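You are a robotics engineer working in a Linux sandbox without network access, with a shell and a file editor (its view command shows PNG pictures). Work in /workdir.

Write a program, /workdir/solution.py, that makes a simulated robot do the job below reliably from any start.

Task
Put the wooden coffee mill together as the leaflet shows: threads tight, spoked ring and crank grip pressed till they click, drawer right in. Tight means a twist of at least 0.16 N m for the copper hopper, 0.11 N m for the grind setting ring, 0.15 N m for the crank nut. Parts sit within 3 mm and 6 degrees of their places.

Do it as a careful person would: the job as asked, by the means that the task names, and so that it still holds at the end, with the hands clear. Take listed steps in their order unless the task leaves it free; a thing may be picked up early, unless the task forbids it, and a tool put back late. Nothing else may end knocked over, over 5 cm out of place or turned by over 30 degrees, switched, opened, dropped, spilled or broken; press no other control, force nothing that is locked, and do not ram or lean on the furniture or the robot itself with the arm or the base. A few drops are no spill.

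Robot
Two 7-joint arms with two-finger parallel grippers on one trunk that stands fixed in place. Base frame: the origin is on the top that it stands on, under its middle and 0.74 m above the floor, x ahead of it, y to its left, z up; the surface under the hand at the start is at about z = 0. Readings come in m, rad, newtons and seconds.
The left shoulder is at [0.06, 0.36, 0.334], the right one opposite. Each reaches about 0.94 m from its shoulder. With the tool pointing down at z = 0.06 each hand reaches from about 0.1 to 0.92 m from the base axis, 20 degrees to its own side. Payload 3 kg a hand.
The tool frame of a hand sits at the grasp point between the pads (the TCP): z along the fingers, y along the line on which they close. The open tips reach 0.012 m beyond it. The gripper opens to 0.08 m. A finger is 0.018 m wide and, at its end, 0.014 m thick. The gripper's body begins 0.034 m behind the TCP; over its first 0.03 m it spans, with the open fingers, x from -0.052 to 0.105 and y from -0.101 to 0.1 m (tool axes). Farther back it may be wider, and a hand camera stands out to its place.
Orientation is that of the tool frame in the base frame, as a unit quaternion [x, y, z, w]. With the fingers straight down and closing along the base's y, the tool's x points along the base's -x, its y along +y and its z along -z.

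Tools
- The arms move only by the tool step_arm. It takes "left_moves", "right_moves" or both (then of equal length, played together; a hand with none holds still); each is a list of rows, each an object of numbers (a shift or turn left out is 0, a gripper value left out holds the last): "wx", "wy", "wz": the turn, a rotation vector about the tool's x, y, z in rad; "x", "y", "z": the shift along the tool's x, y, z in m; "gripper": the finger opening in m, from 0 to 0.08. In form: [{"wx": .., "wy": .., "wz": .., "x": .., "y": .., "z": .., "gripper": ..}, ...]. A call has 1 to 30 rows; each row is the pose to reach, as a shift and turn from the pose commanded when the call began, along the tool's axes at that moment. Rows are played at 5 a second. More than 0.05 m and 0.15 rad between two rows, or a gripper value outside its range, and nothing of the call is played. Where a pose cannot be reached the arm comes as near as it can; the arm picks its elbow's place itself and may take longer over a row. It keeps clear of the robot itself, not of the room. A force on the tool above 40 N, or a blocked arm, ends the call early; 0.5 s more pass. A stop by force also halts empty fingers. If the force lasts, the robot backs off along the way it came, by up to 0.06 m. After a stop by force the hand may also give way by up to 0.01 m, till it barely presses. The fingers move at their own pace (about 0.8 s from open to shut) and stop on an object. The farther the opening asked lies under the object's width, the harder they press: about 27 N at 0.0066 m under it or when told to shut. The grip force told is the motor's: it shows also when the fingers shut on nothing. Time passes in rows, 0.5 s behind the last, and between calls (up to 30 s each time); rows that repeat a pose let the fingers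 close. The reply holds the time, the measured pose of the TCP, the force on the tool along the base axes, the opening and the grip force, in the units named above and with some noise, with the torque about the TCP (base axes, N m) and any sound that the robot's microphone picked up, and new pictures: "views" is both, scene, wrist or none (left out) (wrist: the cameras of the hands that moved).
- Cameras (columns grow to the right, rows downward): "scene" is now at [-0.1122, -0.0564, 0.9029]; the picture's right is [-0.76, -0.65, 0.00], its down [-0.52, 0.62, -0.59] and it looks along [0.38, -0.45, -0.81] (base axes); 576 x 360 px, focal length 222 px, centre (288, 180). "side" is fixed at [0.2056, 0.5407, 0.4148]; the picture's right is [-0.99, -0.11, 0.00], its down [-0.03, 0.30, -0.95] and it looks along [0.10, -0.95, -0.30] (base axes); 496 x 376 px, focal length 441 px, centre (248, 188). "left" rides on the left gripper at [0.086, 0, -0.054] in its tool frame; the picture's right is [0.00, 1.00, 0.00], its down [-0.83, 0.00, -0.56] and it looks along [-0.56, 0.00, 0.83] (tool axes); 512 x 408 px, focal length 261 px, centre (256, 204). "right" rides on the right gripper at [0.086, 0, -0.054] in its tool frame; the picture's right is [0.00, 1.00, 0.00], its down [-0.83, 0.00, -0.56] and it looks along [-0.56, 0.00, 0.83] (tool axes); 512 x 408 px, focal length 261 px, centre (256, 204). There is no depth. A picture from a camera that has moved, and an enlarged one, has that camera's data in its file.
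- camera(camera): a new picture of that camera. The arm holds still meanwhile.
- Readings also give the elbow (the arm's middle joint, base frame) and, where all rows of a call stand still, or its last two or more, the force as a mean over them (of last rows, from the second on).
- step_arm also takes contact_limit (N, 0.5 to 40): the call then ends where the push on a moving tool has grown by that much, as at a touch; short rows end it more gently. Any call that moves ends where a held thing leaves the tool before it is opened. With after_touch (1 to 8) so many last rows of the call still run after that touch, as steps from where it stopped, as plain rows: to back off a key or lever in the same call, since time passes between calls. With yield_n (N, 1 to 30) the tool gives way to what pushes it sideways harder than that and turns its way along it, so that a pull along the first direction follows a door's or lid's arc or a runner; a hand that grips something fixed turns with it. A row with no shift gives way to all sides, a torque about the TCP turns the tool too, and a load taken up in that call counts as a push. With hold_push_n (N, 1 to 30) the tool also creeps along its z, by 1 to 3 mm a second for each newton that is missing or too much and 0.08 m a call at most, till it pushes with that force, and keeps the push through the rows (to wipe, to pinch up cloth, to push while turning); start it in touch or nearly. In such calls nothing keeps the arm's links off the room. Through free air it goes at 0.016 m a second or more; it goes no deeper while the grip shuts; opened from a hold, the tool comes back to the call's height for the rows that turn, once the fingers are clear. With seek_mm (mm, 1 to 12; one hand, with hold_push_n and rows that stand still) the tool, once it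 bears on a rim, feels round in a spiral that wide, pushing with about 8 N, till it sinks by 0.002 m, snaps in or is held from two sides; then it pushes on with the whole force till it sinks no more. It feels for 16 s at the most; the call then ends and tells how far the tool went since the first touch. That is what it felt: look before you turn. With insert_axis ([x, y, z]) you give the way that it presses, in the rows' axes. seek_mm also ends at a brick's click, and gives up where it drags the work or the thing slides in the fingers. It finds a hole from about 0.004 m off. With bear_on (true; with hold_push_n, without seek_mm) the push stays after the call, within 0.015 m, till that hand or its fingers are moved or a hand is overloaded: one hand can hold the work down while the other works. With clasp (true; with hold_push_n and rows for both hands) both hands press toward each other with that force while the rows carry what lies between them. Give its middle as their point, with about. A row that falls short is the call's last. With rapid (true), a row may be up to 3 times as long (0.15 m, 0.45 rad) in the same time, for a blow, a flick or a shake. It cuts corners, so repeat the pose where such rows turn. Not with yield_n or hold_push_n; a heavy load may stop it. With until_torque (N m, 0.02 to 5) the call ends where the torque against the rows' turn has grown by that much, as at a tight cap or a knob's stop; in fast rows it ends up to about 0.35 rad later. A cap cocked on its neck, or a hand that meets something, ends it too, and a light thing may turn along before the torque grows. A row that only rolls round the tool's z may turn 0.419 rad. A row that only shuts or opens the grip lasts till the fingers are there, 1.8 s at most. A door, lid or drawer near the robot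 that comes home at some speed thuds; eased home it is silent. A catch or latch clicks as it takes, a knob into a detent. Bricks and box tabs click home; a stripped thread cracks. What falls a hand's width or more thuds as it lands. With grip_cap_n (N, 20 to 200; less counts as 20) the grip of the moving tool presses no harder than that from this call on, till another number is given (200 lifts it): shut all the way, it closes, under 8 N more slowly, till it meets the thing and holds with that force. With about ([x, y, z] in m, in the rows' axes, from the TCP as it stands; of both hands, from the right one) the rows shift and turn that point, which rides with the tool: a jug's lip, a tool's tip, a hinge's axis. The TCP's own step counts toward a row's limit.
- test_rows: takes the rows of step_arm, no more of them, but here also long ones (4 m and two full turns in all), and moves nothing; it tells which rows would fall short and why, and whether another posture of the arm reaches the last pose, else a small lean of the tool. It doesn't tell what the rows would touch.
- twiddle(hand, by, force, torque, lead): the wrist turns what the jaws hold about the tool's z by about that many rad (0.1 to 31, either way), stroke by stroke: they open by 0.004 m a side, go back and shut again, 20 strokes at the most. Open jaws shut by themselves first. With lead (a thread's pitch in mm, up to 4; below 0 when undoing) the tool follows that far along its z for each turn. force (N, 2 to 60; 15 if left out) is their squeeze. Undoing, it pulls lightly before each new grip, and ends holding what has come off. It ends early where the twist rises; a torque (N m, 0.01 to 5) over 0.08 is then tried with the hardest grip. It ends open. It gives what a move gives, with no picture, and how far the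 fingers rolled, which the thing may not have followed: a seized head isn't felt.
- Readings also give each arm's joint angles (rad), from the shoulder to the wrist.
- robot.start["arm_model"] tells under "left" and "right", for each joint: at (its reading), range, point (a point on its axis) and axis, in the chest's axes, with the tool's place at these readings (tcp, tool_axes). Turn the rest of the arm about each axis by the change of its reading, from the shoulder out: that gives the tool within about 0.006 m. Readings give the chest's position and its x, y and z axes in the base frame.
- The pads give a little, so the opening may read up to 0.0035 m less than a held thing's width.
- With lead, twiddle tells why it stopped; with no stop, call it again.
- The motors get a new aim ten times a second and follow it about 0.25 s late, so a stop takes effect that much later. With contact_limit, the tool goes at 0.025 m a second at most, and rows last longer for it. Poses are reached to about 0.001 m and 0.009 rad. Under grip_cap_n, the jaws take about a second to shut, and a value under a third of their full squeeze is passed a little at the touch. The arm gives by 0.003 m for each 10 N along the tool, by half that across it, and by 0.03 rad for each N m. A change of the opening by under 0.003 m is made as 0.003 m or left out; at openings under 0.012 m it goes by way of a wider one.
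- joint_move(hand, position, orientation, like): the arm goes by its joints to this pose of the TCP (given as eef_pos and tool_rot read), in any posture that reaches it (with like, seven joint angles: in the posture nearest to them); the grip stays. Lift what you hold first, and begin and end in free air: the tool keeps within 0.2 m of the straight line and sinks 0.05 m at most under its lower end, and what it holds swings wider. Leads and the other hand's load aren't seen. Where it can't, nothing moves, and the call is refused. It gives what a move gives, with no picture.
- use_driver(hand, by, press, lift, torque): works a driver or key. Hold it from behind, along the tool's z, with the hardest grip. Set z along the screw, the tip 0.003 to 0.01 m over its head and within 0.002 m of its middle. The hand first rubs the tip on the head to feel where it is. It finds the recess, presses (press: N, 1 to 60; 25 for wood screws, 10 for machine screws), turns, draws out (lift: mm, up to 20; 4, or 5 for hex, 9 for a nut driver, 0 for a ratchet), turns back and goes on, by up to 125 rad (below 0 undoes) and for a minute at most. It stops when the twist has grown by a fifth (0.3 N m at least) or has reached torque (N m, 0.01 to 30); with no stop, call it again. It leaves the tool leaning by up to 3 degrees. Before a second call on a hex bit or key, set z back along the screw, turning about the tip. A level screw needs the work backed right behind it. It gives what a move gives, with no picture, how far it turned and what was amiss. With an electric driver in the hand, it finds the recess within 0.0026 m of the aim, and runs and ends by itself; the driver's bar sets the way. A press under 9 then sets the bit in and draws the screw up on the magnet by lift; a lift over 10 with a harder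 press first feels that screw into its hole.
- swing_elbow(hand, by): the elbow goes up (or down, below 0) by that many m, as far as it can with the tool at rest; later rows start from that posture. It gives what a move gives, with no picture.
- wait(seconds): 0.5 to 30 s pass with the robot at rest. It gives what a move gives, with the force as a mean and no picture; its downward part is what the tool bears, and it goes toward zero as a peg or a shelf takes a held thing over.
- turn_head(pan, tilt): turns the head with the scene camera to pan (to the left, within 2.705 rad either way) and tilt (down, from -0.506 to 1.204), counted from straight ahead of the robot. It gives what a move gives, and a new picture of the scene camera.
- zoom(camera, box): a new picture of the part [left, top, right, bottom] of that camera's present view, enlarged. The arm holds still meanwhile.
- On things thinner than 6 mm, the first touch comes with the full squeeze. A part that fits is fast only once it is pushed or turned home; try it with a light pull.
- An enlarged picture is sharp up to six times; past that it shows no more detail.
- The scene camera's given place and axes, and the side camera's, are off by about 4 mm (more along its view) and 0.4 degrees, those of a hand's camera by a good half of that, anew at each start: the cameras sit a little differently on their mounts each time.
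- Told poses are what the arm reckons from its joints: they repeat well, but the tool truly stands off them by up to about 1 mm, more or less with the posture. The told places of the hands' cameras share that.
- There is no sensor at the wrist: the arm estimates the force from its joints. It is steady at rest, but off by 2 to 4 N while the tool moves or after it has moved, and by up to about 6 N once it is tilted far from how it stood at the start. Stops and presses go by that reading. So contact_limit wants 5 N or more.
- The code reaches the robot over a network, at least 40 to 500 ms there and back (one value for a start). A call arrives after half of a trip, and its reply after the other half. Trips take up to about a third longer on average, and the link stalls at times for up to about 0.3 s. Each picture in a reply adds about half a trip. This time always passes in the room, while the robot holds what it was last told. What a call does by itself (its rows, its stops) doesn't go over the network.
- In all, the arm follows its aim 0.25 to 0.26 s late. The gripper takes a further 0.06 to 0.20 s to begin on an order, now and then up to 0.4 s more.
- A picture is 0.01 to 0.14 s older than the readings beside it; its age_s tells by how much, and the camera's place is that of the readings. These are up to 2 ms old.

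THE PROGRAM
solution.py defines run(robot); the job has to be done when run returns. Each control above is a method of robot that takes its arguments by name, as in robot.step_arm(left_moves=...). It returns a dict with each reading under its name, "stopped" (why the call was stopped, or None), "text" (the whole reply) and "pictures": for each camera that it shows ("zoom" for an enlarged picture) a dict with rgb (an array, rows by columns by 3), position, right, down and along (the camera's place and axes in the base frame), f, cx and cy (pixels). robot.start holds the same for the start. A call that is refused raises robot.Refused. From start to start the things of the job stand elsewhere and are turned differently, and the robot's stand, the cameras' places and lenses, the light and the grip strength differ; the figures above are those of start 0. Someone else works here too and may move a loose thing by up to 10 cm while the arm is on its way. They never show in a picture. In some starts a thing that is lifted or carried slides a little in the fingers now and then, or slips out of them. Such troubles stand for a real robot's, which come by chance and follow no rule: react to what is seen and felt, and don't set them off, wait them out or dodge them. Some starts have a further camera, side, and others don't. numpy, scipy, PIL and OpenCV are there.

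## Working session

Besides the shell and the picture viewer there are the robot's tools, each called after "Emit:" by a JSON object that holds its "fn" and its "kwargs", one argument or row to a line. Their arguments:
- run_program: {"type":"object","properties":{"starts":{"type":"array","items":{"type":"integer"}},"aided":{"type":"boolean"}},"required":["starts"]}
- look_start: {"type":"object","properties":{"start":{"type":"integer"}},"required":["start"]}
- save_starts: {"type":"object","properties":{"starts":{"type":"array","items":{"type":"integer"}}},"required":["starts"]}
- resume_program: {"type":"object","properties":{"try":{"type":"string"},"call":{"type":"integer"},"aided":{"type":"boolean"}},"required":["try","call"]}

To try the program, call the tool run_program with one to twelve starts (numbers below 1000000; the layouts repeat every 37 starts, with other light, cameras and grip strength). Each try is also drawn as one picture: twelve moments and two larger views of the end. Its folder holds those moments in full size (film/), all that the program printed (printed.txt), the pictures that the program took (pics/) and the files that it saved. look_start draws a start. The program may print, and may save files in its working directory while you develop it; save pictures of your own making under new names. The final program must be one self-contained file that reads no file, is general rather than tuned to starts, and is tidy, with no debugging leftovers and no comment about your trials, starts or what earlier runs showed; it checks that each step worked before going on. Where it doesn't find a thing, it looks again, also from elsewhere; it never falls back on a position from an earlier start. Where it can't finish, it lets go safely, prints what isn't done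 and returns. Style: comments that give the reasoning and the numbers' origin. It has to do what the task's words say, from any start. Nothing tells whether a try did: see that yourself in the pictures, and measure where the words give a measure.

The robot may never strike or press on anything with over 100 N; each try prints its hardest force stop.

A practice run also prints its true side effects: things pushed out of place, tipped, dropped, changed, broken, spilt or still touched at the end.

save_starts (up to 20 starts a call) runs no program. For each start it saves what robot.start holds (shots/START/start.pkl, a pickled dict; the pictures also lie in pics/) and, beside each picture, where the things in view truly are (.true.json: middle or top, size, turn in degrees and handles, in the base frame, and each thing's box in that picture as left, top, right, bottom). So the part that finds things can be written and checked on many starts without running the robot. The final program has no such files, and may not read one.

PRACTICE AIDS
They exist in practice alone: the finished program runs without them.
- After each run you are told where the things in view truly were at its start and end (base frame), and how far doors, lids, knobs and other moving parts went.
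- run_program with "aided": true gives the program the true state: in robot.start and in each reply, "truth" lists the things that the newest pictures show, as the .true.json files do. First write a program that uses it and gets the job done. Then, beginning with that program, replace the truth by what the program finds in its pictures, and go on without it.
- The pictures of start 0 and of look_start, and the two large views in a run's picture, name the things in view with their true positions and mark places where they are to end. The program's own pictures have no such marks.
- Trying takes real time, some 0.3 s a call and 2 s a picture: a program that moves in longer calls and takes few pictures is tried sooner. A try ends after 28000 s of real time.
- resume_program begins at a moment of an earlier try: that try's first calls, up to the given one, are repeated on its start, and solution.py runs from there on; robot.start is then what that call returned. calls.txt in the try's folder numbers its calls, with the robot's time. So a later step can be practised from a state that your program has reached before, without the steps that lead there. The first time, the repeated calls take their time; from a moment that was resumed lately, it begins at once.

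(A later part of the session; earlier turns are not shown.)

```bash
cd /workdir; cat dev/src/65_survey.py dev/src/50_cell.py
```

```text
# --------------------------------------------------------------------------------------
# Finding the room and the parts: with the head first, then with the hand cameras where the
# robot or a large part was in the way.
# --------------------------------------------------------------------------------------
SURE = 0.66         # merit at which a part counts as found; one in full view gives 0.75 and more
MAYBE = 0.45        # and at which its place is worth a closer look
TILE = np.array([96, 60])       # the head's picture is sharp up to six times
TOP_HEAVY = (BUSH, GRIP)        # these fall over by themselves
SHAFT_IN_HOLDER = 3.5 * MM
# Places all over the flat tops on which a part may land (mm).
PERCHES = {MILL: [(x, y, 70) for x, y in itertools.product((-38, 0, 38), repeat=2) if x or y],
           HOLDER: [(x, 0, 16.2) for x in (-5, 35, 80)]}


def robot_blocks(arms):
    """The robot's own post and the feet of its arms."""
    blocks = [round_block(np.eye(4), 0.05, (0, 0.2)), box_block(np.eye(4), (-0.2, 0.02), (-0.05, 0.05), (0, 0.75))]
    for arm in arms:
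        foot = upright(*arm.shoulder[:2])
        blocks += [round_block(foot, 0.075, (0, 0.27)), box_block(foot, (-0.16, 0), (-0.075, 0.075), (0, 0.14)),
                   box_block(foot, (-0.16, 0.045), (-0.095, 0.095), (0, 0.025))]
    return blocks


class Finder(Hands):
    def __init__(self, cell):
        super().__init__(cell)
        self.pans = itertools.cycle((0, -0.15, 0.1))
        self.leaflets = []

    # ---- the room ----
    def unfold(self):
        """Parks the arms before anything is known: each stays within the room that it takes now and at rest."""
        cell = self.cell
        for arm in cell.arms:
            hand = arm.hand_balls(OPEN)
            links, tips = arm.balls(np.array([arm.joints, REST]), hand)
            centres = np.concatenate([links[:, ~UPPER_ARM], tips], 1)
            radii = np.r_[LINK_BALLS[~UPPER_ARM, 3], hand[:, 3]][:, None] + 0.025
            low, high = (centres - radii).min((0, 1)), (centres + radii).max((0, 1))
            cell.fixtures = robot_blocks(cell.arms) + [
                box_block(np.eye(4), (high[0], 2), (-2, 2), (0, 2)),
                box_block(np.eye(4), (-2, 2), (-2, low[1]), (0, 2)),
                box_block(np.eye(4), (0.15, 2), (-2, 2), (0, min(low[2], SHEET[2][2] * MM)))]
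            arm.park()

    def see_room(self, picture):
        """Finds the yellow tape that marks off this workplace, and the leaflets on either side of it."""
        ys = np.arange(-0.45, 0.45, 2 * MM)
        grid = np.stack(np.broadcast_arrays(np.arange(0.15, 0.6, 0.01)[:, None], ys, 0), -1)
        yellow = picture.at(picture.tone[..., 1] - picture.tone[..., 2], picture.project(grid))
        stripe = np.median(yellow[:, 9:-9] - np.maximum(yellow[:, :-18], yellow[:, 18:]), 0)
        stripe = ndimage.uniform_filter1d(stripe, 5)
        if stripe.max() < 0.15:
            raise Trouble("the yellow tape is not in view")
        tape, leaflets = ys[9 + stripe.argmax()], []
        for aside in (-0.29, 0.27):
            frame = upright(0.5, tape + aside)
            frame, _ = best_turn(picture, LEAFLET, frame, frame[:3, 3], np.arange(-10, 11) * DEG, 0.13, 4 * MM)
            frame, share = fit(picture, LEAFLET, frame, frame, [0.01, 0.01, 0, 0, 0, 0.05], 8 * MM)
            if share < GOOD_FIT:
                raise Trouble("a leaflet is not in view")
            leaflets.append(frame)
        self.furnish(tape, leaflets)

    def furnish(self, tape, leaflets):
        """Sets up what must not be touched. The distances were measured in pictures of the bench."""
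        cell = self.cell
        self.leaflets = leaflets
        # From where the tape passes the neighbour's leaflet: walls, two cups, the rest of their kit.
        mark = upright(leaflets[1][0, 3], tape)
        cell.tape, cell.wall, cell.front = tape, tape - 0.705, mark[0, 3] + 0.195
        cell.fixtures = robot_blocks(cell.arms) + [
            box_block(mark, (-2, 2), (-2, -0.705), (0, 2)), box_block(mark, (0.195, 2), (-2, 2), (0, 2)),
            round_block(mark @ upright(-0.09, 0.083), 0.048, (0, 0.067)),
            round_block(mark @ upright(-0.22, 0.072), 0.052, (0, 0.072)),
            box_block(mark, (-0.36, 0.2), (0.13, 0.75), (0, 0.075)),
            box_block(mark, (-0.13, 0.2), (0.2, 0.75), (0, 0.16))]
        for frame in leaflets:
            cell.fixtures += [box_block(frame @ pose(rot=turn(1, 30 * DEG)), (-0.003, 0.03), (-0.21, 0.21), (0, 0.31)),
                              box_block(frame, (0, 0.2), (-0.21, 0.21), (0, 0.005))]

    # ---- the parts ----
    @property
    def area(self):
        return [(0.0, self.cell.front - 0.01), (self.cell.wall + 0.01, self.cell.tape + 0.13)]

    def missing(self):
        return [self.cell.things[model] for model in MATERIALS if self.cell.things[model].frame is None]

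    def overview(self):
        """One sharp picture of the workplace, put together from enlarged ones of the head camera."""
        cell = self.cell
        for arm in cell.arms:
            arm.park()
        shot = cell.call("turn_head", pan=next(self.pans), tilt=1.1)["pictures"]["scene"]
        whole = Picture(shot, shifted(told_camera(shot), cell.head_error))
        if cell.tape is None:
            self.see_room(whole)
        corners = whole.project(np.array(list(itertools.product(*self.area, [0]))))
        counts = np.minimum(np.ceil(np.ptp(corners, axis=0) / TILE), whole.size // TILE).astype(int)
        first = np.clip(corners.min(0), 0, whole.size - counts * TILE).astype(int)
        tiles = [[cell.call("zoom", camera="scene", box=[int(n) for n in (u, v, u + TILE[0], v + TILE[1])])
                  ["pictures"]["zoom"] for u in first[0] + TILE[0] * np.arange(counts[0])]
                 for v in first[1] + TILE[1] * np.arange(counts[1])]
        rgb = np.vstack([np.hstack([tile["rgb"] for tile in row]) for row in tiles])
        return Picture(dict(tiles[0][0], rgb=rgb), whole.camera)

    def scan(self, picture, viewer):
        """Makes a picture ready to be searched; viewer is the arm whose camera took it, if any."""
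        cell, balls = self.cell, []
        for arm in cell.arms:
            hand = arm.hand_balls(arm.width)
            if arm is viewer:
                hand = hand[len(HAND_BALLS):]
            links, tips = arm.balls(arm.joints, hand)
            balls += [np.c_[tips, hand[:, 3] + 5 * MM], np.c_[links, LINK_BALLS[:, 3]]]
        blocks = [(frame, half, radius) for frame, half, radius in cell.fixtures if half[2] < 0.2]
        blocks += [block for thing in cell.standing() for block in thing.blocks]
        return Scan(picture, np.vstack(balls), blocks, self.area, cell.tape)

    def find_in(self, scan, thing, viewer):
        """The best (pose, merit) that a scan gives for a part."""
        model, holder = thing.model, self.cell.things[HOLDER]
        if model is SHAFT:
            options = [scan.find(SHAFT, [np.eye(3), SHAFT.on_side])] if thing.upset else []
            if holder.frame is not None:
                frame = holder.frame @ pose((0, 0, SHAFT_IN_HOLDER))
                thing.hint = frame[:3, 3] if thing.hint is None else thing.hint
                near = scan.picture.around(carry(frame, SHAFT.middle), 1.4 * SHAFT.size)
                options.append(fit(near, SHAFT, frame, frame, [2 * MM, 2 * MM, 0, DEG, DEG, 0]))
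            return best_fit(options)
        rots = [np.eye(3)]
        if model.round and (thing.upset or model in TOP_HEAVY):
            # Burr and spacer are the same either way up.
            rots += [model.on_side] + [UPSIDE_DOWN] * (model not in (BURR, SPACER))
        if model is CRANK and thing.upset:
            rots += [turn(0, np.pi / 2), turn(0, -np.pi / 2)]
        frame, merit = scan.find(model, rots)
        if viewer and merit > MAYBE and (len(rots) > 1 or model.round and merit < SURE):
            # From afar a fallen part looks much like a standing one.
            closer = self.cell.look(viewer, carry(frame, model.middle), model.size + 0.05)
            return self.scan(closer, viewer).find(model, rots)
        return frame, merit

    def find_on_top(self, thing, viewer):
        """The best (pose, merit) for a part that has landed upright on the mill or the holder.

        Tints are counted against the table, so here only the edges tell."""
        cell, model, found = self.cell, thing.model, []
        for base, places in PERCHES.items():
            base = cell.things[base]
            if base.frame is not None and norm((base.middle - thing.hint)[:2]) < 0.15:
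                picture = cell.look(viewer, base.middle, base.model.size)
                cell.screen(picture, [], viewer)
                found += [cell.search(picture, model, base.frame @ pose(np.array(place) * MM), 0.024, 0)
                          for place in places]
        frame, share = best_fit(found)
        if share < GOOD_FIT:
            return None, 0.0
        picture = cell.look(viewer, carry(frame, model.middle), model.size + 0.02)
        cell.screen(picture, [], viewer)
        frame, share = cell.search(picture, model, frame, 3 * MM, 0)
        return frame, share - 0.05

    def search_in(self, picture, viewer=None, sure=SURE):
        """Looks for the missing parts in a picture; gives its scan."""
        scan = self.scan(picture, viewer)
        for thing in self.missing():
            frame, merit = self.find_in(scan, thing, viewer)
            if merit < MAYBE and viewer and thing.upset and thing.model.round and thing.hint is not None:
                perched = self.find_on_top(thing, viewer)
                frame, merit = perched if perched[1] > SURE else (frame, merit)
            # A small shape also fits on a corner of a large thing that is not found yet.
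            if merit > sure + 0.07 * (self.missing()[0].model.size > max(thing.model.size, 0.1)):
                thing.frame = frame
                scan.cover(thing.blocks)
                picture.screens += [(solid, frame) for solid in thing.model.solids]
            elif merit > MAYBE:
                thing.hint = carry(frame, thing.model.middle)
        for model in TOP_HEAVY if viewer is None else []:
            thing = self.cell.things[model]
            if thing in self.cell.loose():
                thing.lose(thing.middle)
        return scan

    def search_table(self, scan=None):
        """Takes the hand cameras over the table till nothing is missing; scan is one already made."""
        cell = self.cell
        places = np.array(list(itertools.product(*(np.arange(low, high, 0.02) for low, high in self.area), [0.01])))
        places = places[Blocks(cell.fixtures).distance(places) > 0.015]
        for distance, sure in ((0.3, SURE), (0.24, SURE - 0.1)):
            unseen, looks, misses = places if scan is None else places[~scan.sees(places)], [], 0
            while self.missing() and misses < 8:        # by then only places out of reach are left
                # First where a part was lost or glimpsed, else where the most is left to be seen.
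                hints = [np.r_[thing.hint[:2], 0.01] for thing in self.missing() if thing.hint is not None]
                hints = [hint for hint in hints if len(self.new_headings(hint, looks))]
                unseen = unseen[cell.blocks().distance(unseen) > 0.009]
                if hints:
                    point = hints[0]
                elif len(unseen):
                    point = unseen[cKDTree(unseen).query_ball_point(unseen, 0.1, return_length=True).argmax()]
                else:
                    break
                unseen, headings = unseen[norm(unseen - point) > 0.03], self.new_headings(point, looks)
                arm = self.face(point, distance, cell.arms, headings)
                if arm:
                    picture = cell.look(arm, point, distance)
                    headings = [np.arctan2(picture.camera[1, 2], picture.camera[0, 2])]
                    unseen = unseen[~self.search_in(picture, arm, sure).sees(unseen)]
                looks += [(point, heading) for heading in headings]
                misses = 0 if arm else misses + 1
            # The second round takes nothing for granted: a part may be anywhere, any way up.
            scan = None
            for thing in self.missing():
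                thing.upset = True
        if self.missing():
            raise Trouble(f"the {self.missing()[0]} is nowhere to be seen")

    def new_headings(self, point, looks):
        """The headings along which a hand camera has nothing between itself and a point.

        They differ from those of the earlier looks (point, heading) at that place."""
        earlier = [heading for place, heading in looks if norm(place - point) < 0.04]
        headings = np.array([yaw for yaw in YAWS if all(abs(wrap(yaw - other)) > 70 * DEG for other in earlier)])
        if not len(headings):
            return headings
        back = -hand_rot(0) @ self.cell.mount[self.cell.right][:3, 2]
        lines = point + np.arange(0.02, 0.3, 0.01)[:, None, None] * (turn(2, headings) @ back)
        room = np.minimum(self.cell.blocks().distance(lines).min(0), 0.02)
        return headings[room >= min(room.max(), 0.012) - 0.005]

    def open_sides(self, picture, quarters):
        """Of these quarter turns of the mill, those that a picture leaves possible for its opening.

        Between the posts a wall is as red as they are; the dark floor inside has a third of that at most."""
        red, unseen = picture.tone[..., 0] - picture.tone[..., 2], []
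        for quarter in quarters:
            frame = self.cell.mill.frame @ upright(0, 0, 0, quarter * np.pi / 2)
            middle, posts = (carry(frame, np.array(list(itertools.product(xs, [-53], range(20, 41, 4)))) * MM)
                             for xs in ((-16, -8, 0, 8, 16), (-47, -43, 43, 47)))
            middle, posts = (picture.project(points[~hidden(picture.eye, points, picture.screens)])
                             for points in (middle, posts))
            middle, posts = (picture.at(red, pixels[picture.shows(pixels)]) for pixels in (middle, posts))
            facing = -unit(carry(inverse(frame), picture.eye) - (0, -0.052, 0.03))[1]
            if min(len(middle), len(posts)) < 12 or facing < 0.25:
                unseen.append(quarter)
            elif np.median(middle) < 0.6 * np.median(posts):
                return [quarter]
        return unseen

    def see_opening(self):
        """Looks at the mill's sides till the open one is known; from above all four are alike."""
        cell = self.cell
        ahead = yaw_of(cell.mill.frame) + np.pi / 2
        quarters = sorted(range(4), key=lambda quarter: -np.cos(ahead + quarter * np.pi / 2))
        for quarter in list(quarters):
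            if quarter in quarters and len(quarters) > 1:
                headings = ahead + np.array([0, -25, 25, -45, 45]) * DEG + quarter * np.pi / 2
                arm = self.face(cell.mill.middle, 0.21, cell.arms, headings)
                if arm:
                    quarters = self.open_sides(self.see_mill(arm), quarters)
        if len(quarters) != 1:
            raise Trouble("the mill's opening is not seen")
        cell.set_mill(cell.mill.frame @ upright(0, 0, 0, quarters[0] * np.pi / 2))

    def survey(self):
        cell = self.cell
        if cell.tape is None:
            self.unfold()
        scan = self.search_in(self.overview())
        for arm in cell.arms:
            cell.calibrate(arm)
        if cell.mill.frame is not None and not cell.head_error.any():
            # The head's camera is off by up to a centimetre at the table; a hand's tells by how much.
            by_head = cell.mill.frame
            self.inspect(cell.arms)
            cell.head_error = (cell.mill.frame - by_head)[:3, 3] * (1, 1, 0)
            for thing in cell.standing([cell.mill]):
                thing.frame = shifted(thing.frame, cell.head_error)
            self.furnish(cell.tape + cell.head_error[1], [shifted(frame, cell.head_error) for frame in self.leaflets])
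        self.search_table(scan)
        self.see_opening()

    def survey_again(self):
        """Forgets where the loose things were and finds them anew; someone may have moved any of them."""
        cell = self.cell
        picture = self.overview()
        for reach, yaw_reach in ((0.015, 4 * DEG), (0.11, 40 * DEG)):
            frame, share = cell.search(picture, cell.assembly(), cell.mill.frame, reach, yaw_reach)
            if share > SURE:
                cell.set_mill(frame)
                break
        for thing in cell.standing(cell.fitted):
            thing.lose(thing.middle, thing.lies or thing.upset)
        self.search_table(self.search_in(picture))


# --------------------------------------------------------------------------------------
# The cell: the robot, its hand cameras, and what is known of the room.
# --------------------------------------------------------------------------------------
# What a finger hides, with y counted from its pad's face: the pad and the knuckle.
FINGER_SCREENS = [Brick((-9, 9), (-0.3, 15), (-6.2, 11.2)), Brick((-11, 11), (7, 28), (-40, -6))]
# Four sharp edges of the black pad on the open finger at +y and at -y, measured in enlarged pictures.
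PAD_EDGES = np.array([[(8.5, 50.1, -3), (8.5, 50.1, 8.6)], [(8.5, 43.8, 10.04), (8.5, 48.8, 10.04)],
                      [(6, 48.7, -5.7), (-7, 48.7, -5.7)], [(-8.5, 42.8, -5.7), (-8.5, 47.8, -5.7)]])
PADS = [Model("pad", [Wire(PAD_EDGES * (1, side, 1))], round_=False) for side in (1, -1)]
# A hand camera is off by a good half of 4 mm (more along its view) and 0.4 degrees.
CAMERA_SPREAD = [2.5 * MM, 2.5 * MM, 5 * MM] + [0.25 * DEG] * 3
ARM_ERROR = 0.3 * MM        # how far the tool's told height is off, as measured by touch
GOOD_FIT = 0.55             # share of an outline that has to lie on edges; right fits give 0.7 up


def told_camera(shot):
    u, _, v = np.linalg.svd(np.c_[shot["right"], shot["down"], shot["along"]])
    return pose(shot["position"], u @ v)


class Cell:
    def __init__(self, robot):
        self.robot, self.reply = robot, robot.start
        self.arms = self.left, self.right = Arm(self, "left"), Arm(self, "right")
        self.things = {model: Thing(model) for model in (
            MILL, HOLDER, DRAWER, BURR, SHAFT, HOPPER, SPOKED, BUSH, SETTING, SPACER, CRANK, NUT, GRIP)}
        self.mill = self.things[MILL]
        self.fitted = {self.mill: np.eye(4)}      # what is on the mill, with its pose there
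        self.lens = {arm: robot.start["pictures"][arm.side] for arm in self.arms}
        self.mount = {arm: inverse(arm.tool) @ told_camera(self.lens[arm]) for arm in self.arms}
        self.head_error = np.zeros(3)
        self.fixtures = []
        self.tape = self.wall = self.front = None     # y of the tape and the side wall, x of the front wall
        self.settled = True       # whether the last readings were taken at rest
        self.open_catches = 0     # how many were put on or heard to spring open, and have not clicked since

    def call(self, name, **arguments):
        reply = getattr(self.robot, name)(**arguments)
        if "left_eef_pos" in reply:
            self.reply, self.settled = reply, name == "wait"
        heard = " ".join(re.findall(r"heard: (.*)", reply["text"]))
        for sound in re.findall("pop|snap|click", heard):
            self.open_catches = max(self.open_catches + (1 if sound == "pop" else -1), 0)
        return reply

    @property
    def floor(self):
        """The height that a travelling hand keeps: over the hopper, and over whatever is not found yet."""
        return max([0.06] + [thing.model.height + 0.01 for thing in self.things.values() if thing.frame is None])

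    def standing(self, without=()):
        """The things whose place is known and which are in no hand."""
        return [thing for thing in self.things.values() if thing.frame is not None
                and thing not in without and all(thing is not arm.load for arm in self.arms)]

    def loose(self):
        """The parts that may be put elsewhere; the shaft stands only in its holder."""
        return [thing for thing in self.standing(self.fitted)
                if thing.model is not HOLDER and (thing.model is not SHAFT or thing.lies)]

    def blocks(self):
        return Blocks([box_block(np.eye(4), (-1, 2), (-2, 2), (-1, 0))] + self.fixtures
                      + [block for thing in self.standing() for block in thing.blocks])

    @contextlib.contextmanager
    def avoiding(self, blocks):
        """Counts further blocks as fixtures for a while."""
        fixtures, self.fixtures = self.fixtures, self.fixtures + blocks
        try:
            yield
        finally:
            self.fixtures = fixtures

    def gaps(self, balls, things):
        """Room between balls (x, y, z, radius) and each of these things, and the fixtures (None)."""
        owned = [(None, block) for block in self.fixtures] + [(t, block) for t in things for block in t.blocks]
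        apart = (Blocks([block for _, block in owned]).distances(balls[:, :3]) - balls[:, 3:]).min(0)
        gaps = {}
        for (owner, _), gap in zip(owned, apart):
            gaps[owner] = min(gap, gaps.get(owner, np.inf))
        return gaps

    def set_mill(self, frame):
        for thing, on_mill in self.fitted.items():
            thing.frame = frame @ on_mill

    def assembly(self):
        return joined("mill", [(thing.model, on_mill) for thing, on_mill in self.fitted.items()])

    # ---- hand cameras ----
    def look(self, arm, point, size):
        """An enlarged picture from a hand camera that spans size round a point.

        The camera's told place does not keep to the hand as that rolls, so it is reckoned from the tool's."""
        if not self.settled:
            self.call("wait", seconds=0.5)
        tool = arm.tool
        whole = Picture(self.lens[arm], tool @ self.mount[arm])
        half = whole.size / 2 * np.clip(size / whole.pixel_size(point) / whole.size[1], 1 / 6, 1)
        middle = np.clip(whole.project(point), half, whole.size - half)
        box = np.r_[middle - half, middle + half].round().astype(int).tolist()
        shot = self.call("zoom", camera=arm.side, box=box)["pictures"]["zoom"]
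        fingers = [(solid, tool @ upright(0, 0, 0, side) @ pose((0, arm.width / 2, 0)))
                   for solid in FINGER_SCREENS for side in (0, np.pi)]
        return Picture(shot, whole.camera, fingers, tool)

    def screen(self, picture, subjects, arm):
        """Lets the other things hide what lies behind them in a picture."""
        others = [(thing.model, thing.frame) for thing in self.standing(subjects)]
        if arm.load is not None and arm.load not in subjects:
            others.append((arm.load.model, picture.tool @ arm.in_hand))
        picture.screens = picture.fingers + [
            (solid, frame) for model, frame in others for solid in model.solids
            if picture.shows(picture.project(carry(frame, model.skin))).any()]

    def calibrate(self, arm):
        """Finds how the camera truly sits on the hand, from the pads of the open fingers.

        That makes it exact where it counts: at the fingers and just beyond them."""
        arm.fingers(OPEN)
        sightings, seen = [], []
        for pad in PADS:
            picture = self.look(arm, carry(arm.tool, pad.middle), 0.042)
            picture.screens = []
            sightings.append((picture, pad))
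            seen.append(best_shift(picture, pad, picture.tool, picture.camera[:3, :2].T, 10 * MM, 0.5 * MM)[0])

        def place(numbers):
            back = inverse(nudged(np.eye(4), np.eye(4), numbers))
            return [picture.camera @ back @ inverse(picture.camera) @ picture.tool for picture, _ in sightings]

        def misses(scaled):
            pixels = [picture.project(carry(frame, pad.skin[::9])) - picture.project(carry(found, pad.skin[::9]))
                      for (picture, pad), frame, found in zip(sightings, place(scaled * CAMERA_SPREAD), seen)]
            return np.r_[np.vstack(pixels).ravel() / 3, scaled]

        # The first guess comes from the two pads singly, the last from all their edges together.
        guess = least_squares(misses, np.zeros(6)).x * CAMERA_SPREAD
        numbers, share = adjust(sightings, place, CAMERA_SPREAD, (1.5 * MM, 0.8 * MM, 0.4 * MM), guess)
        if share < GOOD_FIT:
            raise Trouble(f"the {arm.side} camera does not show the fingers as it should")
        self.mount[arm] = self.mount[arm] @ nudged(np.eye(4), np.eye(4), numbers)

    def search(self, picture, model, frame, reach, yaw_reach):
        """Finds a part that stands up to reach off on the table, and is turned by up to yaw_reach."""
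        middle = carry(frame, model.middle)
        step = np.clip(reach / 12, 0.8 * MM, 2.5 * MM)
        turns = int(yaw_reach * model.size / 2 / (1.5 * step))
        yaws = np.arange(-turns, turns + 1) * yaw_reach / max(turns, 1)
        frame = best_turn(picture, model, frame, middle, yaws, reach, step)[0]
        # The two edges of a thin wall can trap the fit one edge too near or too far.
        ahead = 3 * MM * unit(picture.camera[:3, 2] * (1, 1, 0))
        starts = [shifted(frame, k * ahead) for k in ((0, 1, -1) if model is DRAWER else (0,))]
        return best_fit(fit(picture, model, start, pose(carry(start, model.middle)),
                            [3 * MM, 3 * MM, ARM_ERROR, 0, 0, min(yaw_reach, 0.1)], max(1.5 * step, 1.5 * MM))
                        for start in starts)
```

```bash
cd /workdir; sed -n 1,330p dev/src/70_job.py
```

```text
# --------------------------------------------------------------------------------------
# The job, in the leaflet's order. Places are given on the mill.
# --------------------------------------------------------------------------------------
SEATS = {model: pose(np.array(place) * MM) for model, place in {
    DRAWER: (0, -20, 10), BURR: (0, 0, 70), SHAFT: (0, 0, 58), HOPPER: (0, 0, 70), SPOKED: (0, 0, 120),
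    BUSH: (0, 0, 124.8), SETTING: (0, 0, 132), SPACER: (0, 0, 152), CRANK: (0, 0, 161),
    NUT: (0, 0, 171), GRIP: (72, 0, 171)}.items()}
# How far over its seat a part first meets something that guides it, and how far over it the
# part then comes to rest, on the start of its thread or on its catch (mm).
ENTRY = {BURR: 10, SHAFT: 12, HOPPER: 10, SPOKED: 5, BUSH: 47, SETTING: 8, SPACER: 20, CRANK: 22, NUT: 12, GRIP: 13}
RESTS = {HOPPER: 4.5, SPOKED: 1.6, SETTING: 4.5, NUT: 5.5, GRIP: 2}
PITCH = {HOPPER: 1.5 * MM, SETTING: 1.5 * MM, NUT: 0.8 * MM}
SEATED = 2 * MM      # the task allows 3; a picture tells a gap to about 1
STROKE, LAST_TURN = 2.0, 0.25        # rad
# Offsets (mm) for the tries after each look: along the camera's view, which is less sure, and across it.
PECKS = [[(0, 0), (0, 0)], [(0, 0), (0.9, 0), (-0.9, 0)], [(0, 0), (0, 0.8), (0, -0.8), (1.7, 0), (-1.7, 0)],
         [(0, 0), (0.9, 0.8), (-0.9, -0.8), (0.9, -0.8), (-0.9, 0.8)], [(0, 0), (2.5, 0), (-2.5, 0)],
         [(0, 0), (0, 1.6), (0, -1.6)]]
ATTEMPTS = 7
DROOP = swung(np.eye(4), np.array([0.009, 0, 0]), (0, 7 * DEG, 0))    # the crank, till its nut is tight


class Job(Finder):
    def __init__(self, cell):
        super().__init__(cell)
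        self.square = None      # how the shaft's square is turned against the mill

    def on_mill(self, x, y, z):
        return carry(self.cell.mill.frame, np.array([x, y, z]) * MM)

    def note_fitted(self, thing, on_mill):
        self.cell.fitted[thing] = on_mill
        self.cell.set_mill(self.cell.mill.frame)

    def see_gap(self, thing, arm, axis, reach):
        """Looks how far a part on the mill still is from its seat, along an axis of the mill."""
        cell, model = self.cell, thing.model
        seated = pose(np.where(axis, SEATS[model][:3, 3], cell.fitted[thing][:3, 3]), cell.fitted[thing][:3, :3])
        frame, direction = cell.mill.frame @ seated, cell.mill.frame[:3, :3] @ axis
        picture = cell.look(arm, carry(frame, model.middle), model.size + 0.02)
        cell.screen(picture, [thing], arm)
        halfway = shifted(frame, 0.4 * reach * direction)
        start, _ = best_shift(picture, model, halfway, [direction], 0.6 * reach, 0.4 * MM)
        seen, share = fit(picture, model, start, cell.mill.frame, np.r_[np.where(axis, MM, 0.3 * MM), 0, 0, 0], MM)
        if share < GOOD_FIT:
            raise Trouble(f"the {thing} is not seen in its place")
        gap = (seen - frame)[:3, 3] @ direction
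        self.note_fitted(thing, shifted(seated, gap * np.array(axis) * (gap > SEATED)))
        return gap

    # ---- drawer ----
    def drawer_ways(self, grasp, mill=None):
        """Down in front of the opening, in till the fingers are near the mill, and up again."""
        mill = self.cell.mill.frame if mill is None else mill
        return [[mill @ pose(np.array(place) * MM) @ grasp
                 for place in ((0, -116, 90), (0, -116, 11.5), (0, -62, 11.5), (0, -62, 90))]]

    def mill_way(self, end):
        """The best way to slide the mill to a pose by its collar, or None."""
        mill, options = self.cell.mill, []
        for arm, hold in itertools.product(self.cell.arms, HOLDS[MILL]):
            ways = [way_down(mill.frame @ hold.tool, LIFT) + way_down(end @ hold.tool, LIFT)[::-1]]
            way = self.best_way(arm, ways, hold.opening, mill, inverse(hold.tool), True)
            if way:
                way.hold, way.in_hand = hold, inverse(hold.tool)
                options.append(way)
        return cheapest(options)

    def slide_mill(self, way):
        self.take(self.cell.mill, way)
        way.arm.line(way.tools[2], 0.005)
        self.let_go(way.arm)
        way.arm.rise(LIFT)
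        self.see_mill(way.arm)

    def turn_mill(self):
        """Slides the mill round where it opens towards something that stays."""
        cell, mill, drawer = self.cell, self.cell.mill, self.cell.things[DRAWER]
        for _ in range(10):
            start = mill.frame

            def lane(frame):
                mill.frame = frame
                found = cheapest(self.best_way(arm, self.drawer_ways(hold.tool), hold.opening, drawer,
                                               inverse(hold.tool), True)
                                 for arm in cell.arms for hold in HOLDS[DRAWER] if hold.cost < 0.5)
                mill.frame = start
                return found

            if lane(start):
                return
            for yaw, shift in itertools.product(np.array([25, -25, 45, -45, 65, -65, 90, -90]) * DEG,
                                                np.array([(0, 0, 0), (-20, 0, 0), (0, 20, 0), (0, -20, 0)]) * MM):
                end = shifted(start @ upright(0, 0, 0, yaw), shift)
                use = lane(end)
                way = use and self.mill_way(end)
                if way:
                    break
            else:
                break
            if way.in_way:
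                self.move(way.in_way[0], [way.room, use.room])
            else:
                self.slide_mill(way)
        raise Trouble("there is no room in front of the mill for the drawer")

    def see_front(self, arms):
        return self.inspect(arms, yaw_of(self.cell.mill.frame) + np.array([90, 65, 115, 40, 140]) * DEG)

    def start_drawer(self, drawer):
        """Slides the drawer in as far as the fingers can go with it."""
        self.turn_mill()
        grasp = self.prepare(drawer, HOLDS[DRAWER], self.drawer_ways, self.cell.arms)
        arm, back = grasp.arm, (0, DRAWER.high[1], 0)
        self.see_front([arm])       # now, since the drawer in the hand hides the mill
        self.take(drawer, grasp)
        self.bring(arm, self.drawer_ways)
        self.see_load(arm)
        arm.line(self.drawer_ways(inverse(arm.in_hand))[0][1], 0.015)
        arm.line(arm.putting(back, self.on_mill(0, -57, 11.5)))
        if self.feel(arm, arm.putting(back, self.on_mill(0, -5.5, 11.5))) > 5 * MM:
            arm.line(arm.putting(back, self.on_mill(0, -60, 11.5)), 0.01)
            raise Trouble("the drawer caught on its way in")
        self.let_go(arm)
        self.note_fitted(drawer, pose((0, -0.062, 0.010)))
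        arm.rise(LIFT)

    def push_drawer(self, drawer):
        """Pushes the knob with shut fingers. The mill slides at 7 N, so this cannot force anything."""
        cell = self.cell

        def ways():
            # The pads' side is 9 mm from the TCP. At 38 mm the tips are level with the knob's middle.
            out = cell.fitted[drawer][1, 3] + DRAWER.low[1] - 0.02
            home = SEATS[DRAWER][1, 3] + DRAWER.low[1] - 0.009
            return [[cell.mill.frame @ pose(place, hand_rot(side * np.pi / 2, -side * pitch * DEG))
                     for place in ((0, out, 0.11), (0, out, 0.038), (0, home + 2 * MM, 0.038))]
                    for side in (1, -1) for pitch in (0, 10, 20)]

        way = cheapest(self.best_way(arm, ways(), 0, drawer) for arm in cell.arms)
        if way:
            self.inspect([way.arm])
            way = cheapest(self.best_way(arm, ways(), 0, drawer) for arm in cell.arms)
        if way is None:
            raise Trouble("no hand reaches the drawer's knob")
        arm = way.arm
        self.go(way)
        self.feel(arm, way.tools[1])
        self.feel(arm, way.tools[2], 0.012)
        arm.line(way.tools[1], 0.02)
        arm.back_off()
        self.note_fitted(drawer, SEATS[DRAWER])
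        if self.see_gap(drawer, self.see_front(cell.arms), (0, -1, 0), 0.045) > SEATED:
            raise Trouble("the drawer is not right in")

    # ---- parts that go on from above ----
    def make_room(self):
        """Takes parts out of tight places beside the mill while that is still low.

        It grows, and it may turn as the hopper gets tight; 74 mm is half of its body's diagonal."""
        cell = self.cell

        def free(thing):
            grown = [round_block(cell.mill.frame, 0.074, (0, 0.07)), round_block(cell.mill.frame, 0.03, (0, 0.19))]
            with cell.avoiding(grown):
                return any(self.best_grasp(arm, thing, thing.frame, hold, True)
                           for hold in all_holds(thing.model) for arm in cell.arms)

        for thing in [thing for thing in cell.loose() if norm(thing.middle - cell.mill.middle) < 0.2]:
            if not free(thing) and not self.move(thing, []):
                self.make_way_for(thing)
                if not free(thing):
                    self.move(thing, [])

    def make_way_for(self, thing):
        """Draws the mill 30 mm away from a part that no hand gets at."""
        mill = self.cell.mill
        away = 0.03 * unit((mill.middle - thing.middle) * (1, 1, 0))
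        for _ in range(4):
            way = cheapest(self.mill_way(shifted(mill.frame, turn(2, yaw * DEG) @ away)) for yaw in (0, 30, -30))
            if way and not way.in_way:
                return self.slide_mill(way)
            if not way or not self.move(way.in_way[0], [way.room]):
                return

    def seats(self, model):
        """The poses on the mill that a part may take."""
        if model is CRANK:
            # Any side of the square will do for now that leaves the left free for the stopping hand.
            seats = [upright(0, 0, 0, self.square + k * np.pi / 2) @ SEATS[CRANK] for k in range(4)]
            return [seat for seat in seats if (self.cell.mill.frame @ seat)[1, 0] < 0.3]
        seat = SEATS[model]
        if model is GRIP:
            seat = upright(0, 0, 0, yaw_of(self.cell.fitted[self.cell.things[CRANK]])) @ seat
        return [seat @ upright(0, 0, 0, spin) for spin in YAWS]

    def rise_for(self, model):
        """From how far above its seat a part comes down: from over all that is on the mill.

        The shaft has 20 mm more, by which it can slide down between the pads."""
        top = max(other.frame[2, 3] + other.model.height for other in self.cell.fitted)
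        return top + (0.032 if model is SHAFT else 0.012) - SEATS[model][2, 3]

    def work_on(self, model, rise):
        """The ways down to a part's seat; the hopper needs room for a stroke there, too."""
        twist = STROKE if model is HOPPER else 0

        def work(grasp):
            places = [self.cell.mill.frame @ seat for seat in self.seats(model)]
            return [way_down(place @ grasp, rise) + [place @ upright(0, 0, 0, -twist) @ grasp] for place in places]
        return work

    @staticmethod
    def holds_on(model):
        """twiddle needs the tool along the thread, and only the pads' grooves keep burr and grip upright."""
        return [hold for hold in HOLDS[model] if hold.lean < (1 if model in (BURR, SETTING, NUT, GRIP) else 56) * DEG]

    def arms_for(self, model):
        """Only the left hand has room to lie level at the crank, so the right one turns the nut."""
        return [self.cell.right] if model is NUT else self.cell.arms

    def see_guide(self, arm, seat):
        """Corrects a seat by a look at the shaft's tip or the crank's pin, which takes the load."""
        cell, model = self.cell, arm.load.model
        if SEATS[model][2, 3] < SEATS[BUSH][2, 3]:
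            return seat
        guide, tip = (CRANK, (CRANK_LENGTH, 0, 0.015)) if model is GRIP else (SHAFT, (0, 0, 0.113))
        guide = cell.things[guide]
        picture = cell.look(arm, carry(guide.frame, tip), 0.035)
        cell.screen(picture, [guide], arm)
        start, _ = best_shift(picture, guide.model, guide.frame, np.eye(3)[:2], 3 * MM, 0.3 * MM)
        frame, share = fit(picture, guide.model, guide.frame, np.eye(4), [MM, MM, 0, 0, 0, 0], 0.6 * MM, start)
        if share < GOOD_FIT:
            if model is GRIP:       # the crank turns at the lightest touch
                raise Trouble("the crank's pin is not where it was")
            return seat
        seat = shifted(seat, (frame - guide.frame)[:3, 3])
        if model is CRANK:      # a try that fails may turn the shaft
            square = pose(frame[:3, 3], seat[:3, :3])
            square, _ = best_turn(picture, SQUARE, square, frame[:3, 3], np.arange(-24, 25, 3) * DEG, MM, 0.2 * MM)
            seat = pose(seat[:3, 3], square[:3, :3])
        return seat

    def lower_on(self, thing):
        """Fetches a part and lowers it till it rests; the hand still holds it then."""
        cell, model = self.cell, thing.model
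        rise = self.rise_for(model)
        work = self.work_on(model, rise)
        grasp = self.prepare(thing, self.holds_on(model), work, self.arms_for(model))
        self.take(thing, grasp)
        arm = grasp.arm
        way = self.bring(arm, work)
        planned = inverse(cell.mill.frame) @ way.tools[1] @ arm.in_hand
        rest, taken = SEATS[model][2, 3] + RESTS.get(model, 0) * MM, arm.in_hand
        for offsets in PECKS:
            self.see_load(arm)
            # Heights are known better from the grasp than from the picture, unless the part has slid.
            if abs((arm.tool @ (arm.in_hand - taken))[2, 3]) > 1.5 * MM:
                taken = arm.in_hand
            self.see_mill(arm)
            seat = self.see_guide(arm, cell.mill.frame @ planned)
            on_mill = pose(planned[:3, 3], cell.mill.frame[:3, :3].T @ seat[:3, :3])
            above = shifted(seat @ inverse(arm.in_hand), rise * UP)
            if tilt_of(inverse(above) @ way.tools[0]) > 4 * DEG and not self.best_way(
                    arm, [way_down(seat @ inverse(arm.in_hand), rise)], arm.hold.opening, thing, arm.in_hand):
                raise Trouble(f"the {thing} has swung round in the fingers")
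            arm.line(shifted(above, -5 * MM * UP))
            sideways, stuck = unit(arm.tool[:3, 1] * (1, 1, 0)), None
            # If it lands on a rim, it is lifted a little and tried a millimetre or two aside.
            for forward, aside in np.array(offsets) * MM:
                offset = forward * np.cross(sideways, UP) + aside * sideways
                if stuck and SEATS[BUSH][2, 3] < rest and stuck < rest + (ENTRY[model] - 2) * MM:
                    # It is on the shaft by now, where 5 N from the side lever the spoked ring out.
                    offset = unit(offset) * 0.6 * MM
                # The grip is let go just over its catch: a touch on the crank's end levers the ring out, too.
                aim = np.r_[seat[:2, 3], rest + (1.3 if model is GRIP else -4.5) * MM] + offset
                if stuck:
                    arm.line(arm.putting((0, 0, 0), np.r_[aim[:2], stuck + 2.5 * MM]))
                slow = 0.1 if stuck else (ENTRY[model] + 4) * MM + rest - aim[2]
                if self.feel(arm, arm.putting((0, 0, 0), aim), slow) < 0.8 * MM and model is not GRIP:
                    raise Trouble(f"the {thing} met nothing where its seat should be")
                stuck = (arm.tool @ arm.in_hand)[2, 3]
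                if (arm.tool @ taken)[2, 3] < rest + (2 if model in (SPOKED, SETTING) else 3) * MM:
                    self.note_fitted(thing, on_mill @ DROOP if model is CRANK else on_mill)
                    cell.open_catches += model in (SPOKED, GRIP)
                    return arm
            arm.line(above, 0.01)
        thing.failures.append((arm, arm.hold))
        raise Trouble(f"the {thing} does not go down to its place")

    def leave(self, arm):
        self.let_go(arm)
        self.cell.set_mill(self.cell.mill.frame)
        arm.rise(0.07, 0.02)

    def take_on_mill(self, thing, twist):
        """Takes hold of a part that is on the mill already, with room to screw it on by an angle."""
        cell, model = self.cell, thing.model

        def ways(hold):
            tools = [thing.frame @ upright(0, 0, 0, spin) @ hold.tool for spin in YAWS]
            return [way_down(tool, 0.06) + [swung(tool, thing.middle, -twist * UP)] for tool in tools]

        for hold in self.holds_on(model):
            way = cheapest(self.best_way(arm, ways(hold), hold.opening, thing) for arm in self.arms_for(model))
            if way:
                arm, on_mill = way.arm, inverse(cell.mill.frame) @ way.tools[1]
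                self.go(way)
                self.see_mill(arm)
                self.close_on(thing, arm, hold, cell.mill.frame @ on_mill)
                return arm
        raise Trouble(f"no hand reaches the {thing} on the mill")

    # ---- threads and catches ----
    def screw_by_strokes(self, arm):
        """Screws the hopper down with the leaning hand, which twiddle cannot do.

        The torque reading drifts as the arm moves, so a stop counts only if the next try
        ends at once, too."""
        axis, first = self.on_mill(0, 0, 100), arm.command

        def at(angle, before):
            sunk = min(PITCH[HOPPER] * (before + angle) / (2 * np.pi), RESTS[HOPPER] * MM)
            return shifted(swung(first, axis, -angle * UP), -sunk * UP)

        for done in np.arange(0, 5 * 2 * np.pi, STROKE):
            # The controller lets the elbow creep from stroke to stroke.
            way, good = arm.follow(arm.joints, [at(a, done) for a in np.linspace(0, STROKE, 41)])
```

```bash
cd /workdir; sed -n 330,622p dev/src/70_job.py
```

```text
            way, good = arm.follow(arm.joints, [at(a, done) for a in np.linspace(0, STROKE, 41)])
            if not good[0] or arm.link_gap(way, self.cell.blocks(), arm.other.joints, arm.width).min() < 5 * MM:
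                raise Trouble("the arm has no room for another stroke")
            angle, last_stop = 0.0, -np.inf
            while angle < STROKE - 0.05:
                step = 0.02 if angle - last_stop < 0.15 else 0.1
                angles = np.arange(angle + step, STROKE + step / 2, step)[:20]
                stopped = arm.play([at(a, done) for a in angles], until_torque=0.3)["stopped"]
                angle = -rotvec_of(arm.tool[:3, :3] @ first[:3, :3].T)[2] if stopped else angles[-1]
                if stopped and angle - last_stop < 0.1:
                    return
                last_stop = angle if stopped else last_stop
            arm.fingers(arm.hold.opening)
            arm.play([at(a, done + STROKE - a) for a in np.linspace(STROKE, 0, 21)[1:]])
            arm.fingers(0)
        raise Trouble("the hopper does not get tight")

    def twiddle(self, arm, torque):
        """Runs a thread down. A call ends after a minute, and a stop counts only if the next try ends at once."""
        model, rolled = arm.load.model, 0.0
        while rolled < (RESTS[model] * MM / PITCH[model] + 3) * 2 * np.pi:
            self.need_ring_held(model)
            reply = self.cell.call("twiddle", hand=arm.side, by=31, force=15, torque=torque, lead=PITCH[model] / MM)
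            arm.expect(arm.tool, True)
            rolled += max(reply["fingers rolled"], 2)
            if "twist" in str(reply["stopped"]) and reply["fingers rolled"] < 1.5:
                break
        # The torque reading is off by as much as the thread needs. A last turn with the hardest grip
        # does not go by it: the pads slip on the nut at 0.3 N m, the spoked ring in the hopper at 0.2.
        arm.fingers(arm.hold.opening)
        arm.line(arm.command @ upright(0, 0, 0, -LAST_TURN))
        arm.fingers(0, grip_cap_n=200)
        arm.play(between(arm.command, arm.command @ upright(0, 0, 0, LAST_TURN), 1, 0.03))
        self.need_ring_held(model)

    def need_ring_held(self, model):
        """Out of its catch, the spoked ring goes round with the setting ring, which then never gets tight."""
        if model is SETTING and self.cell.open_catches:
            raise Trouble("the spoked ring has sprung out of its catch")

    def screw_on(self, thing):
        cell, model = self.cell, thing.model
        if thing in cell.fitted:        # from a try that was broken off
            self.close_catches()
            self.see_gap(thing, self.inspect(cell.arms), UP, 0.008)
            arm = self.take_on_mill(thing, STROKE * (model is HOPPER))
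        else:
            arm = self.lower_on(thing)
        if model is HOPPER:
            self.screw_by_strokes(arm)
        elif model is SETTING:
            self.twiddle(arm, 0.2)
        else:
            self.stop_crank(arm)
            self.twiddle(arm, 0.25)
            arm.other.back_off()
            arm.other.park()
        self.leave(arm)
        if model is NUT:
            self.see_crank()
        if self.see_gap(thing, self.inspect([arm]), UP, 0.008) > SEATED:
            raise Trouble(f"the {thing} is not screwed right down")

    def press(self, arm):
        """Pushes straight down till a catch clicks, which takes a good 20 N, or with half as much again."""
        open_catches = self.cell.open_catches
        for _ in range(30):      # a stretched arm gives by nearly 1 mm for each newton, a stiff one by 0.3
            push = arm.reading("wrist_force")[2]
            step = 0.5 * MM if push < 24 else 0.25 * MM
            if (push > 31 or arm.play([shifted(arm.command, -step * k * UP) for k in range(1, 5)])["stopped"]
                    or self.cell.open_catches < open_catches):
                return
        raise Trouble("the fingers found nothing to press on")

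    def press_ring(self):
        """Presses the spoked ring home by its rim, with the finger tips of a leaning hand.

        A push on the setting ring takes it down as well, but does not close its catch. The
        rim lies 22 to 29 mm from the axis, and the tips meet it with their lower edges."""
        cell, ring, opening = self.cell, self.cell.things[SPOKED], 0.048

        def over_rim(rot):
            return pose(self.on_mill(0, 0, 138), rot) @ pose((0.0084, 0, -FINGER_TIP))

        ways = [way_down(over_rim(hand_rot(yaw, pitch * DEG)), 0.06) for yaw in YAWS for pitch in (45, 55)]
        way = cheapest(self.best_way(arm, ways, opening + 0.008, ring) for arm in cell.arms)
        if way is None:
            raise Trouble("no hand gets at the spoked ring")
        arm = way.arm
        self.go(way)
        arm.fingers(OPEN)
        self.see_mill(arm)
        arm.fingers(opening)
        tool = over_rim(way.tools[1][:3, :3])
        arm.line(shifted(tool, 0.045 * UP))
        try:
            if self.feel(arm, shifted(tool, -8 * MM * UP), 0.012) > 7 * MM:
                raise Trouble("the fingers met something above the spoked ring")
            self.press(arm)
        finally:
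            arm.rise(0.06, 0.02)

    def close_catches(self):
        """Presses home what was put on or heard to spring open, and has not clicked since.

        The sound does not tell which catch it was, and a call reports one sound only. So a
        catch that stays silent under three full pushes, and is seen in its place, is closed."""
        cell, ring, grip = self.cell, self.cell.things[SPOKED], self.cell.things[GRIP]
        for _ in range(3):
            if cell.open_catches and ring in cell.fitted:
                self.press_ring()
            if cell.open_catches and grip in cell.fitted:
                self.press_grip(grip)
        if cell.open_catches:
            arm = self.inspect(cell.arms)
            for thing in (ring, grip):
                if thing in cell.fitted and self.see_gap(thing, arm, UP, 0.008) > SEATED:
                    raise Trouble(f"the {thing} does not click home")
            print("A catch sits in its place and bears the full push, but its click was not heard.")
            cell.open_catches = 0

    # ---- crank ----
    def see_square(self):
        """Looks how the shaft's square stands; the shaft turns freely and has been brushed."""
        cell = self.cell
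        arm = self.inspect(cell.arms)
        frame = cell.things[SHAFT].frame @ upright(0, 0, 0, -yaw_of(cell.fitted[cell.things[SHAFT]]))
        picture = cell.look(arm, carry(frame, SQUARE.middle), 0.03)
        cell.screen(picture, [], arm)
        frame, _ = best_turn(picture, SQUARE, frame, frame[:3, 3], np.arange(-45, 45, 3) * DEG, 1.5 * MM, 0.2 * MM)
        self.square = yaw_of(inverse(cell.mill.frame) @ frame)

    def see_crank(self):
        """Looks which way the crank points under its tight nut; gives the angle from the leaflet's direction."""
        cell, crank, grip = self.cell, self.cell.things[CRANK], self.cell.things[GRIP]
        self.note_fitted(crank, upright(0, 0, 0, yaw_of(cell.fitted[crank])) @ SEATS[CRANK])
        arm = self.inspect(cell.arms)
        turning = [thing for thing in (crank, grip) if thing in cell.fitted]
        picture = cell.look(arm, self.on_mill(0, 0, 170), 0.18)
        cell.screen(picture, turning, arm)
        model = joined("crank", [(thing.model, inverse(crank.frame) @ thing.frame) for thing in turning])
        axis = self.on_mill(0, 0, 166)
        frame, _ = best_turn(picture, model, crank.frame, axis, np.arange(0, 360, 2.5) * DEG, 0, 2 * MM)
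        frame, share = fit(picture, model, frame, pose(axis), [0.5 * MM] * 3 + [1 * DEG, 1 * DEG, 3 * DEG])
        if share < GOOD_FIT:
            raise Trouble("the crank is not seen on the shaft")
        change = upright(0, 0, 0, yaw_of(frame) - yaw_of(crank.frame))
        for thing in turning:
            self.note_fitted(thing, change @ cell.fitted[thing])
        return yaw_of(cell.fitted[crank])

    def stop_crank(self, arm):
        """Holds the other hand's shut fingers into the crank's circle, level, under the turning hand.

        Without that, shaft and crank go round with the nut."""
        cell, helper = self.cell, arm.other
        crank = cell.things[CRANK].frame[:3, 0]
        ways = []
        for heading, pitch in itertools.product(YAWS, np.array([-90, -100, -80, 90, 100]) * DEG):
            rot = hand_rot(heading, pitch)
            inward = unit(rot[:, 2] * (1, 1, 0))
            if -inward @ crank < np.cos(30 * DEG):
                tool = pose(self.on_mill(0, 0, 163) - CRANK_LENGTH * inward, rot)
                ways.append([shifted(tool, -0.06 * inward), tool])
        sweep = norm(HAND_BALLS[:, :2]) + HAND_BALLS[:, 3]
        with cell.avoiding([round_block(pose(arm.tool[:3, 3]), sweep.max(), (0.027, 0.15))]):
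            way = self.best_way(helper, ways, 0, other_joints=arm.joints)
            if way is None:
                raise Trouble("the other hand does not reach the crank")
            helper.fingers(0)
            helper.travel(way.posture)
        helper.way_in = way.tools
        self.feel(helper, way.tools[1])

    def aim_crank(self, grip):
        """Turns the crank by its tight nut till it points as in the leaflet."""
        cell = self.cell
        for _ in range(10):      # the pads settle on the knurl, which turns it by a degree or two
            angle = self.see_crank()
            if cell.open_catches:       # that may brush the crank, so it comes before the last look
                self.close_catches()
                continue
            if abs(angle) < 1.2 * DEG:
                return
            arm = self.take_on_mill(cell.things[NUT], angle)
            arm.line(arm.command @ upright(0, 0, 0, angle))
            for thing in (cell.things[CRANK], grip):
                cell.fitted[thing] = upright(0, 0, 0, -angle) @ cell.fitted[thing]
            self.leave(arm)
        raise Trouble("the crank does not point as in the leaflet")

    def press_grip(self, grip):
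        """Squeezes grip and crank between the fingers of a level hand.

        A push from above on the crank's end would lever the spoked ring out of its catch."""
        cell, crank = self.cell, self.cell.things[CRANK]
        top = GRIP.height + (CRANK.solids[0].half[2] * 2 + RESTS[GRIP] * MM / 2)
        opening = top + 0.018

        def way_in(rot):
            tool = pose(carry(crank.frame, (CRANK_LENGTH, 0, top / 2)), rot) @ pose((0, 0, -0.003))
            return [tool @ pose((0, 0, -0.06)), tool]

        rots = [turn(2, yaw_of(crank.frame) + swing * DEG) @ turn(1, -np.pi / 2) @ turn(2, side * np.pi / 2)
                for swing in range(-80, 81, 20) for side in (1, -1)]
        way = cheapest(self.best_way(arm, [way_in(rot) for rot in rots], opening, grip) for arm in cell.arms)
        if way is None:
            raise Trouble("no hand lies level at the crank grip")
        arm = way.arm
        self.go(way)
        self.see_mill(arm)
        tool = way_in(way.tools[1][:3, :3])[1]
        if self.feel(arm, tool) > 2 * MM:
            raise Trouble("the hand met something on its way to the crank's end")
        arm.fingers(0, grip_cap_n=24)
        squeezed = arm.width
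        arm.fingers(opening, grip_cap_n=200)
        arm.line(way.tools[0], 0.015)
        if squeezed < CRANK.height + 5 * MM:
            del cell.fitted[grip]
            grip.lose(grip.middle)
            raise Trouble("the crank grip is not on its pin")

    # ---- the whole job ----
    def put_on(self, thing):
        if thing in self.cell.fitted:
            return
        if thing.model is CRANK:
            self.see_square()
        arm = self.lower_on(thing)
        if thing.model is SPOKED:
            self.press(arm)
        self.leave(arm)

    def put_on_grip(self, grip):
        self.put_on(grip)
        self.press_grip(grip)

    def steps(self, model):
        """What has to be done with a part. Each step can be taken up again after trouble."""
        if model is DRAWER:
            return [self.start_drawer, self.push_drawer, lambda _: self.make_room()]
        if model is GRIP:
            return [self.put_on_grip]
        return [self.screw_on if model in PITCH else self.put_on]

    def free_hands(self):
        """Lets go of everything where it is safe, and draws the hands back."""
        for arm in sorted(self.cell.arms, key=lambda arm: arm.load is not None):
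            if arm.load in self.cell.fitted:
                self.leave(arm)
            elif arm.load:
                self.put_back(arm)
            arm.back_off()

    def persist(self, step, *arguments):
        """Does a step. After trouble it frees the hands, looks round and tries again."""
        for attempt in range(ATTEMPTS):
            try:
                if attempt:
                    self.free_hands()
                if attempt and step != self.survey:
                    (self.search_table if attempt % 2 else self.survey_again)()
                    if self.cell.things[NUT] in self.cell.fitted:
                        with contextlib.suppress(Trouble):
                            self.see_crank()
                return step(*arguments)
            except (Trouble, self.cell.robot.Refused) as trouble:
                if attempt == ATTEMPTS - 1:
                    raise Trouble(trouble) from trouble
                print(f"Trouble: {trouble}. Trying again.")

    def run(self):
        cell, to_do = self.cell, list(SEATS)
        try:
            self.persist(self.survey)
            while to_do:
                for step in self.steps(to_do[0]):
                    self.persist(step, cell.things[to_do[0]])
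                    self.persist(self.close_catches)
                to_do.pop(0)
            self.persist(self.aim_crank, cell.things[GRIP])
            print("The coffee mill is put together.")
        except Trouble as trouble:
            left = ", ".join(model.name for model in to_do) or "the crank's direction and the last checks"
            print(f"Giving up: {trouble}. Not done: {left}.")
        for last in (self.free_hands, cell.left.park, cell.right.park):
            with contextlib.suppress(Trouble, cell.robot.Refused):
                last()


def run(robot):
    Job(Cell(robot)).run()
```

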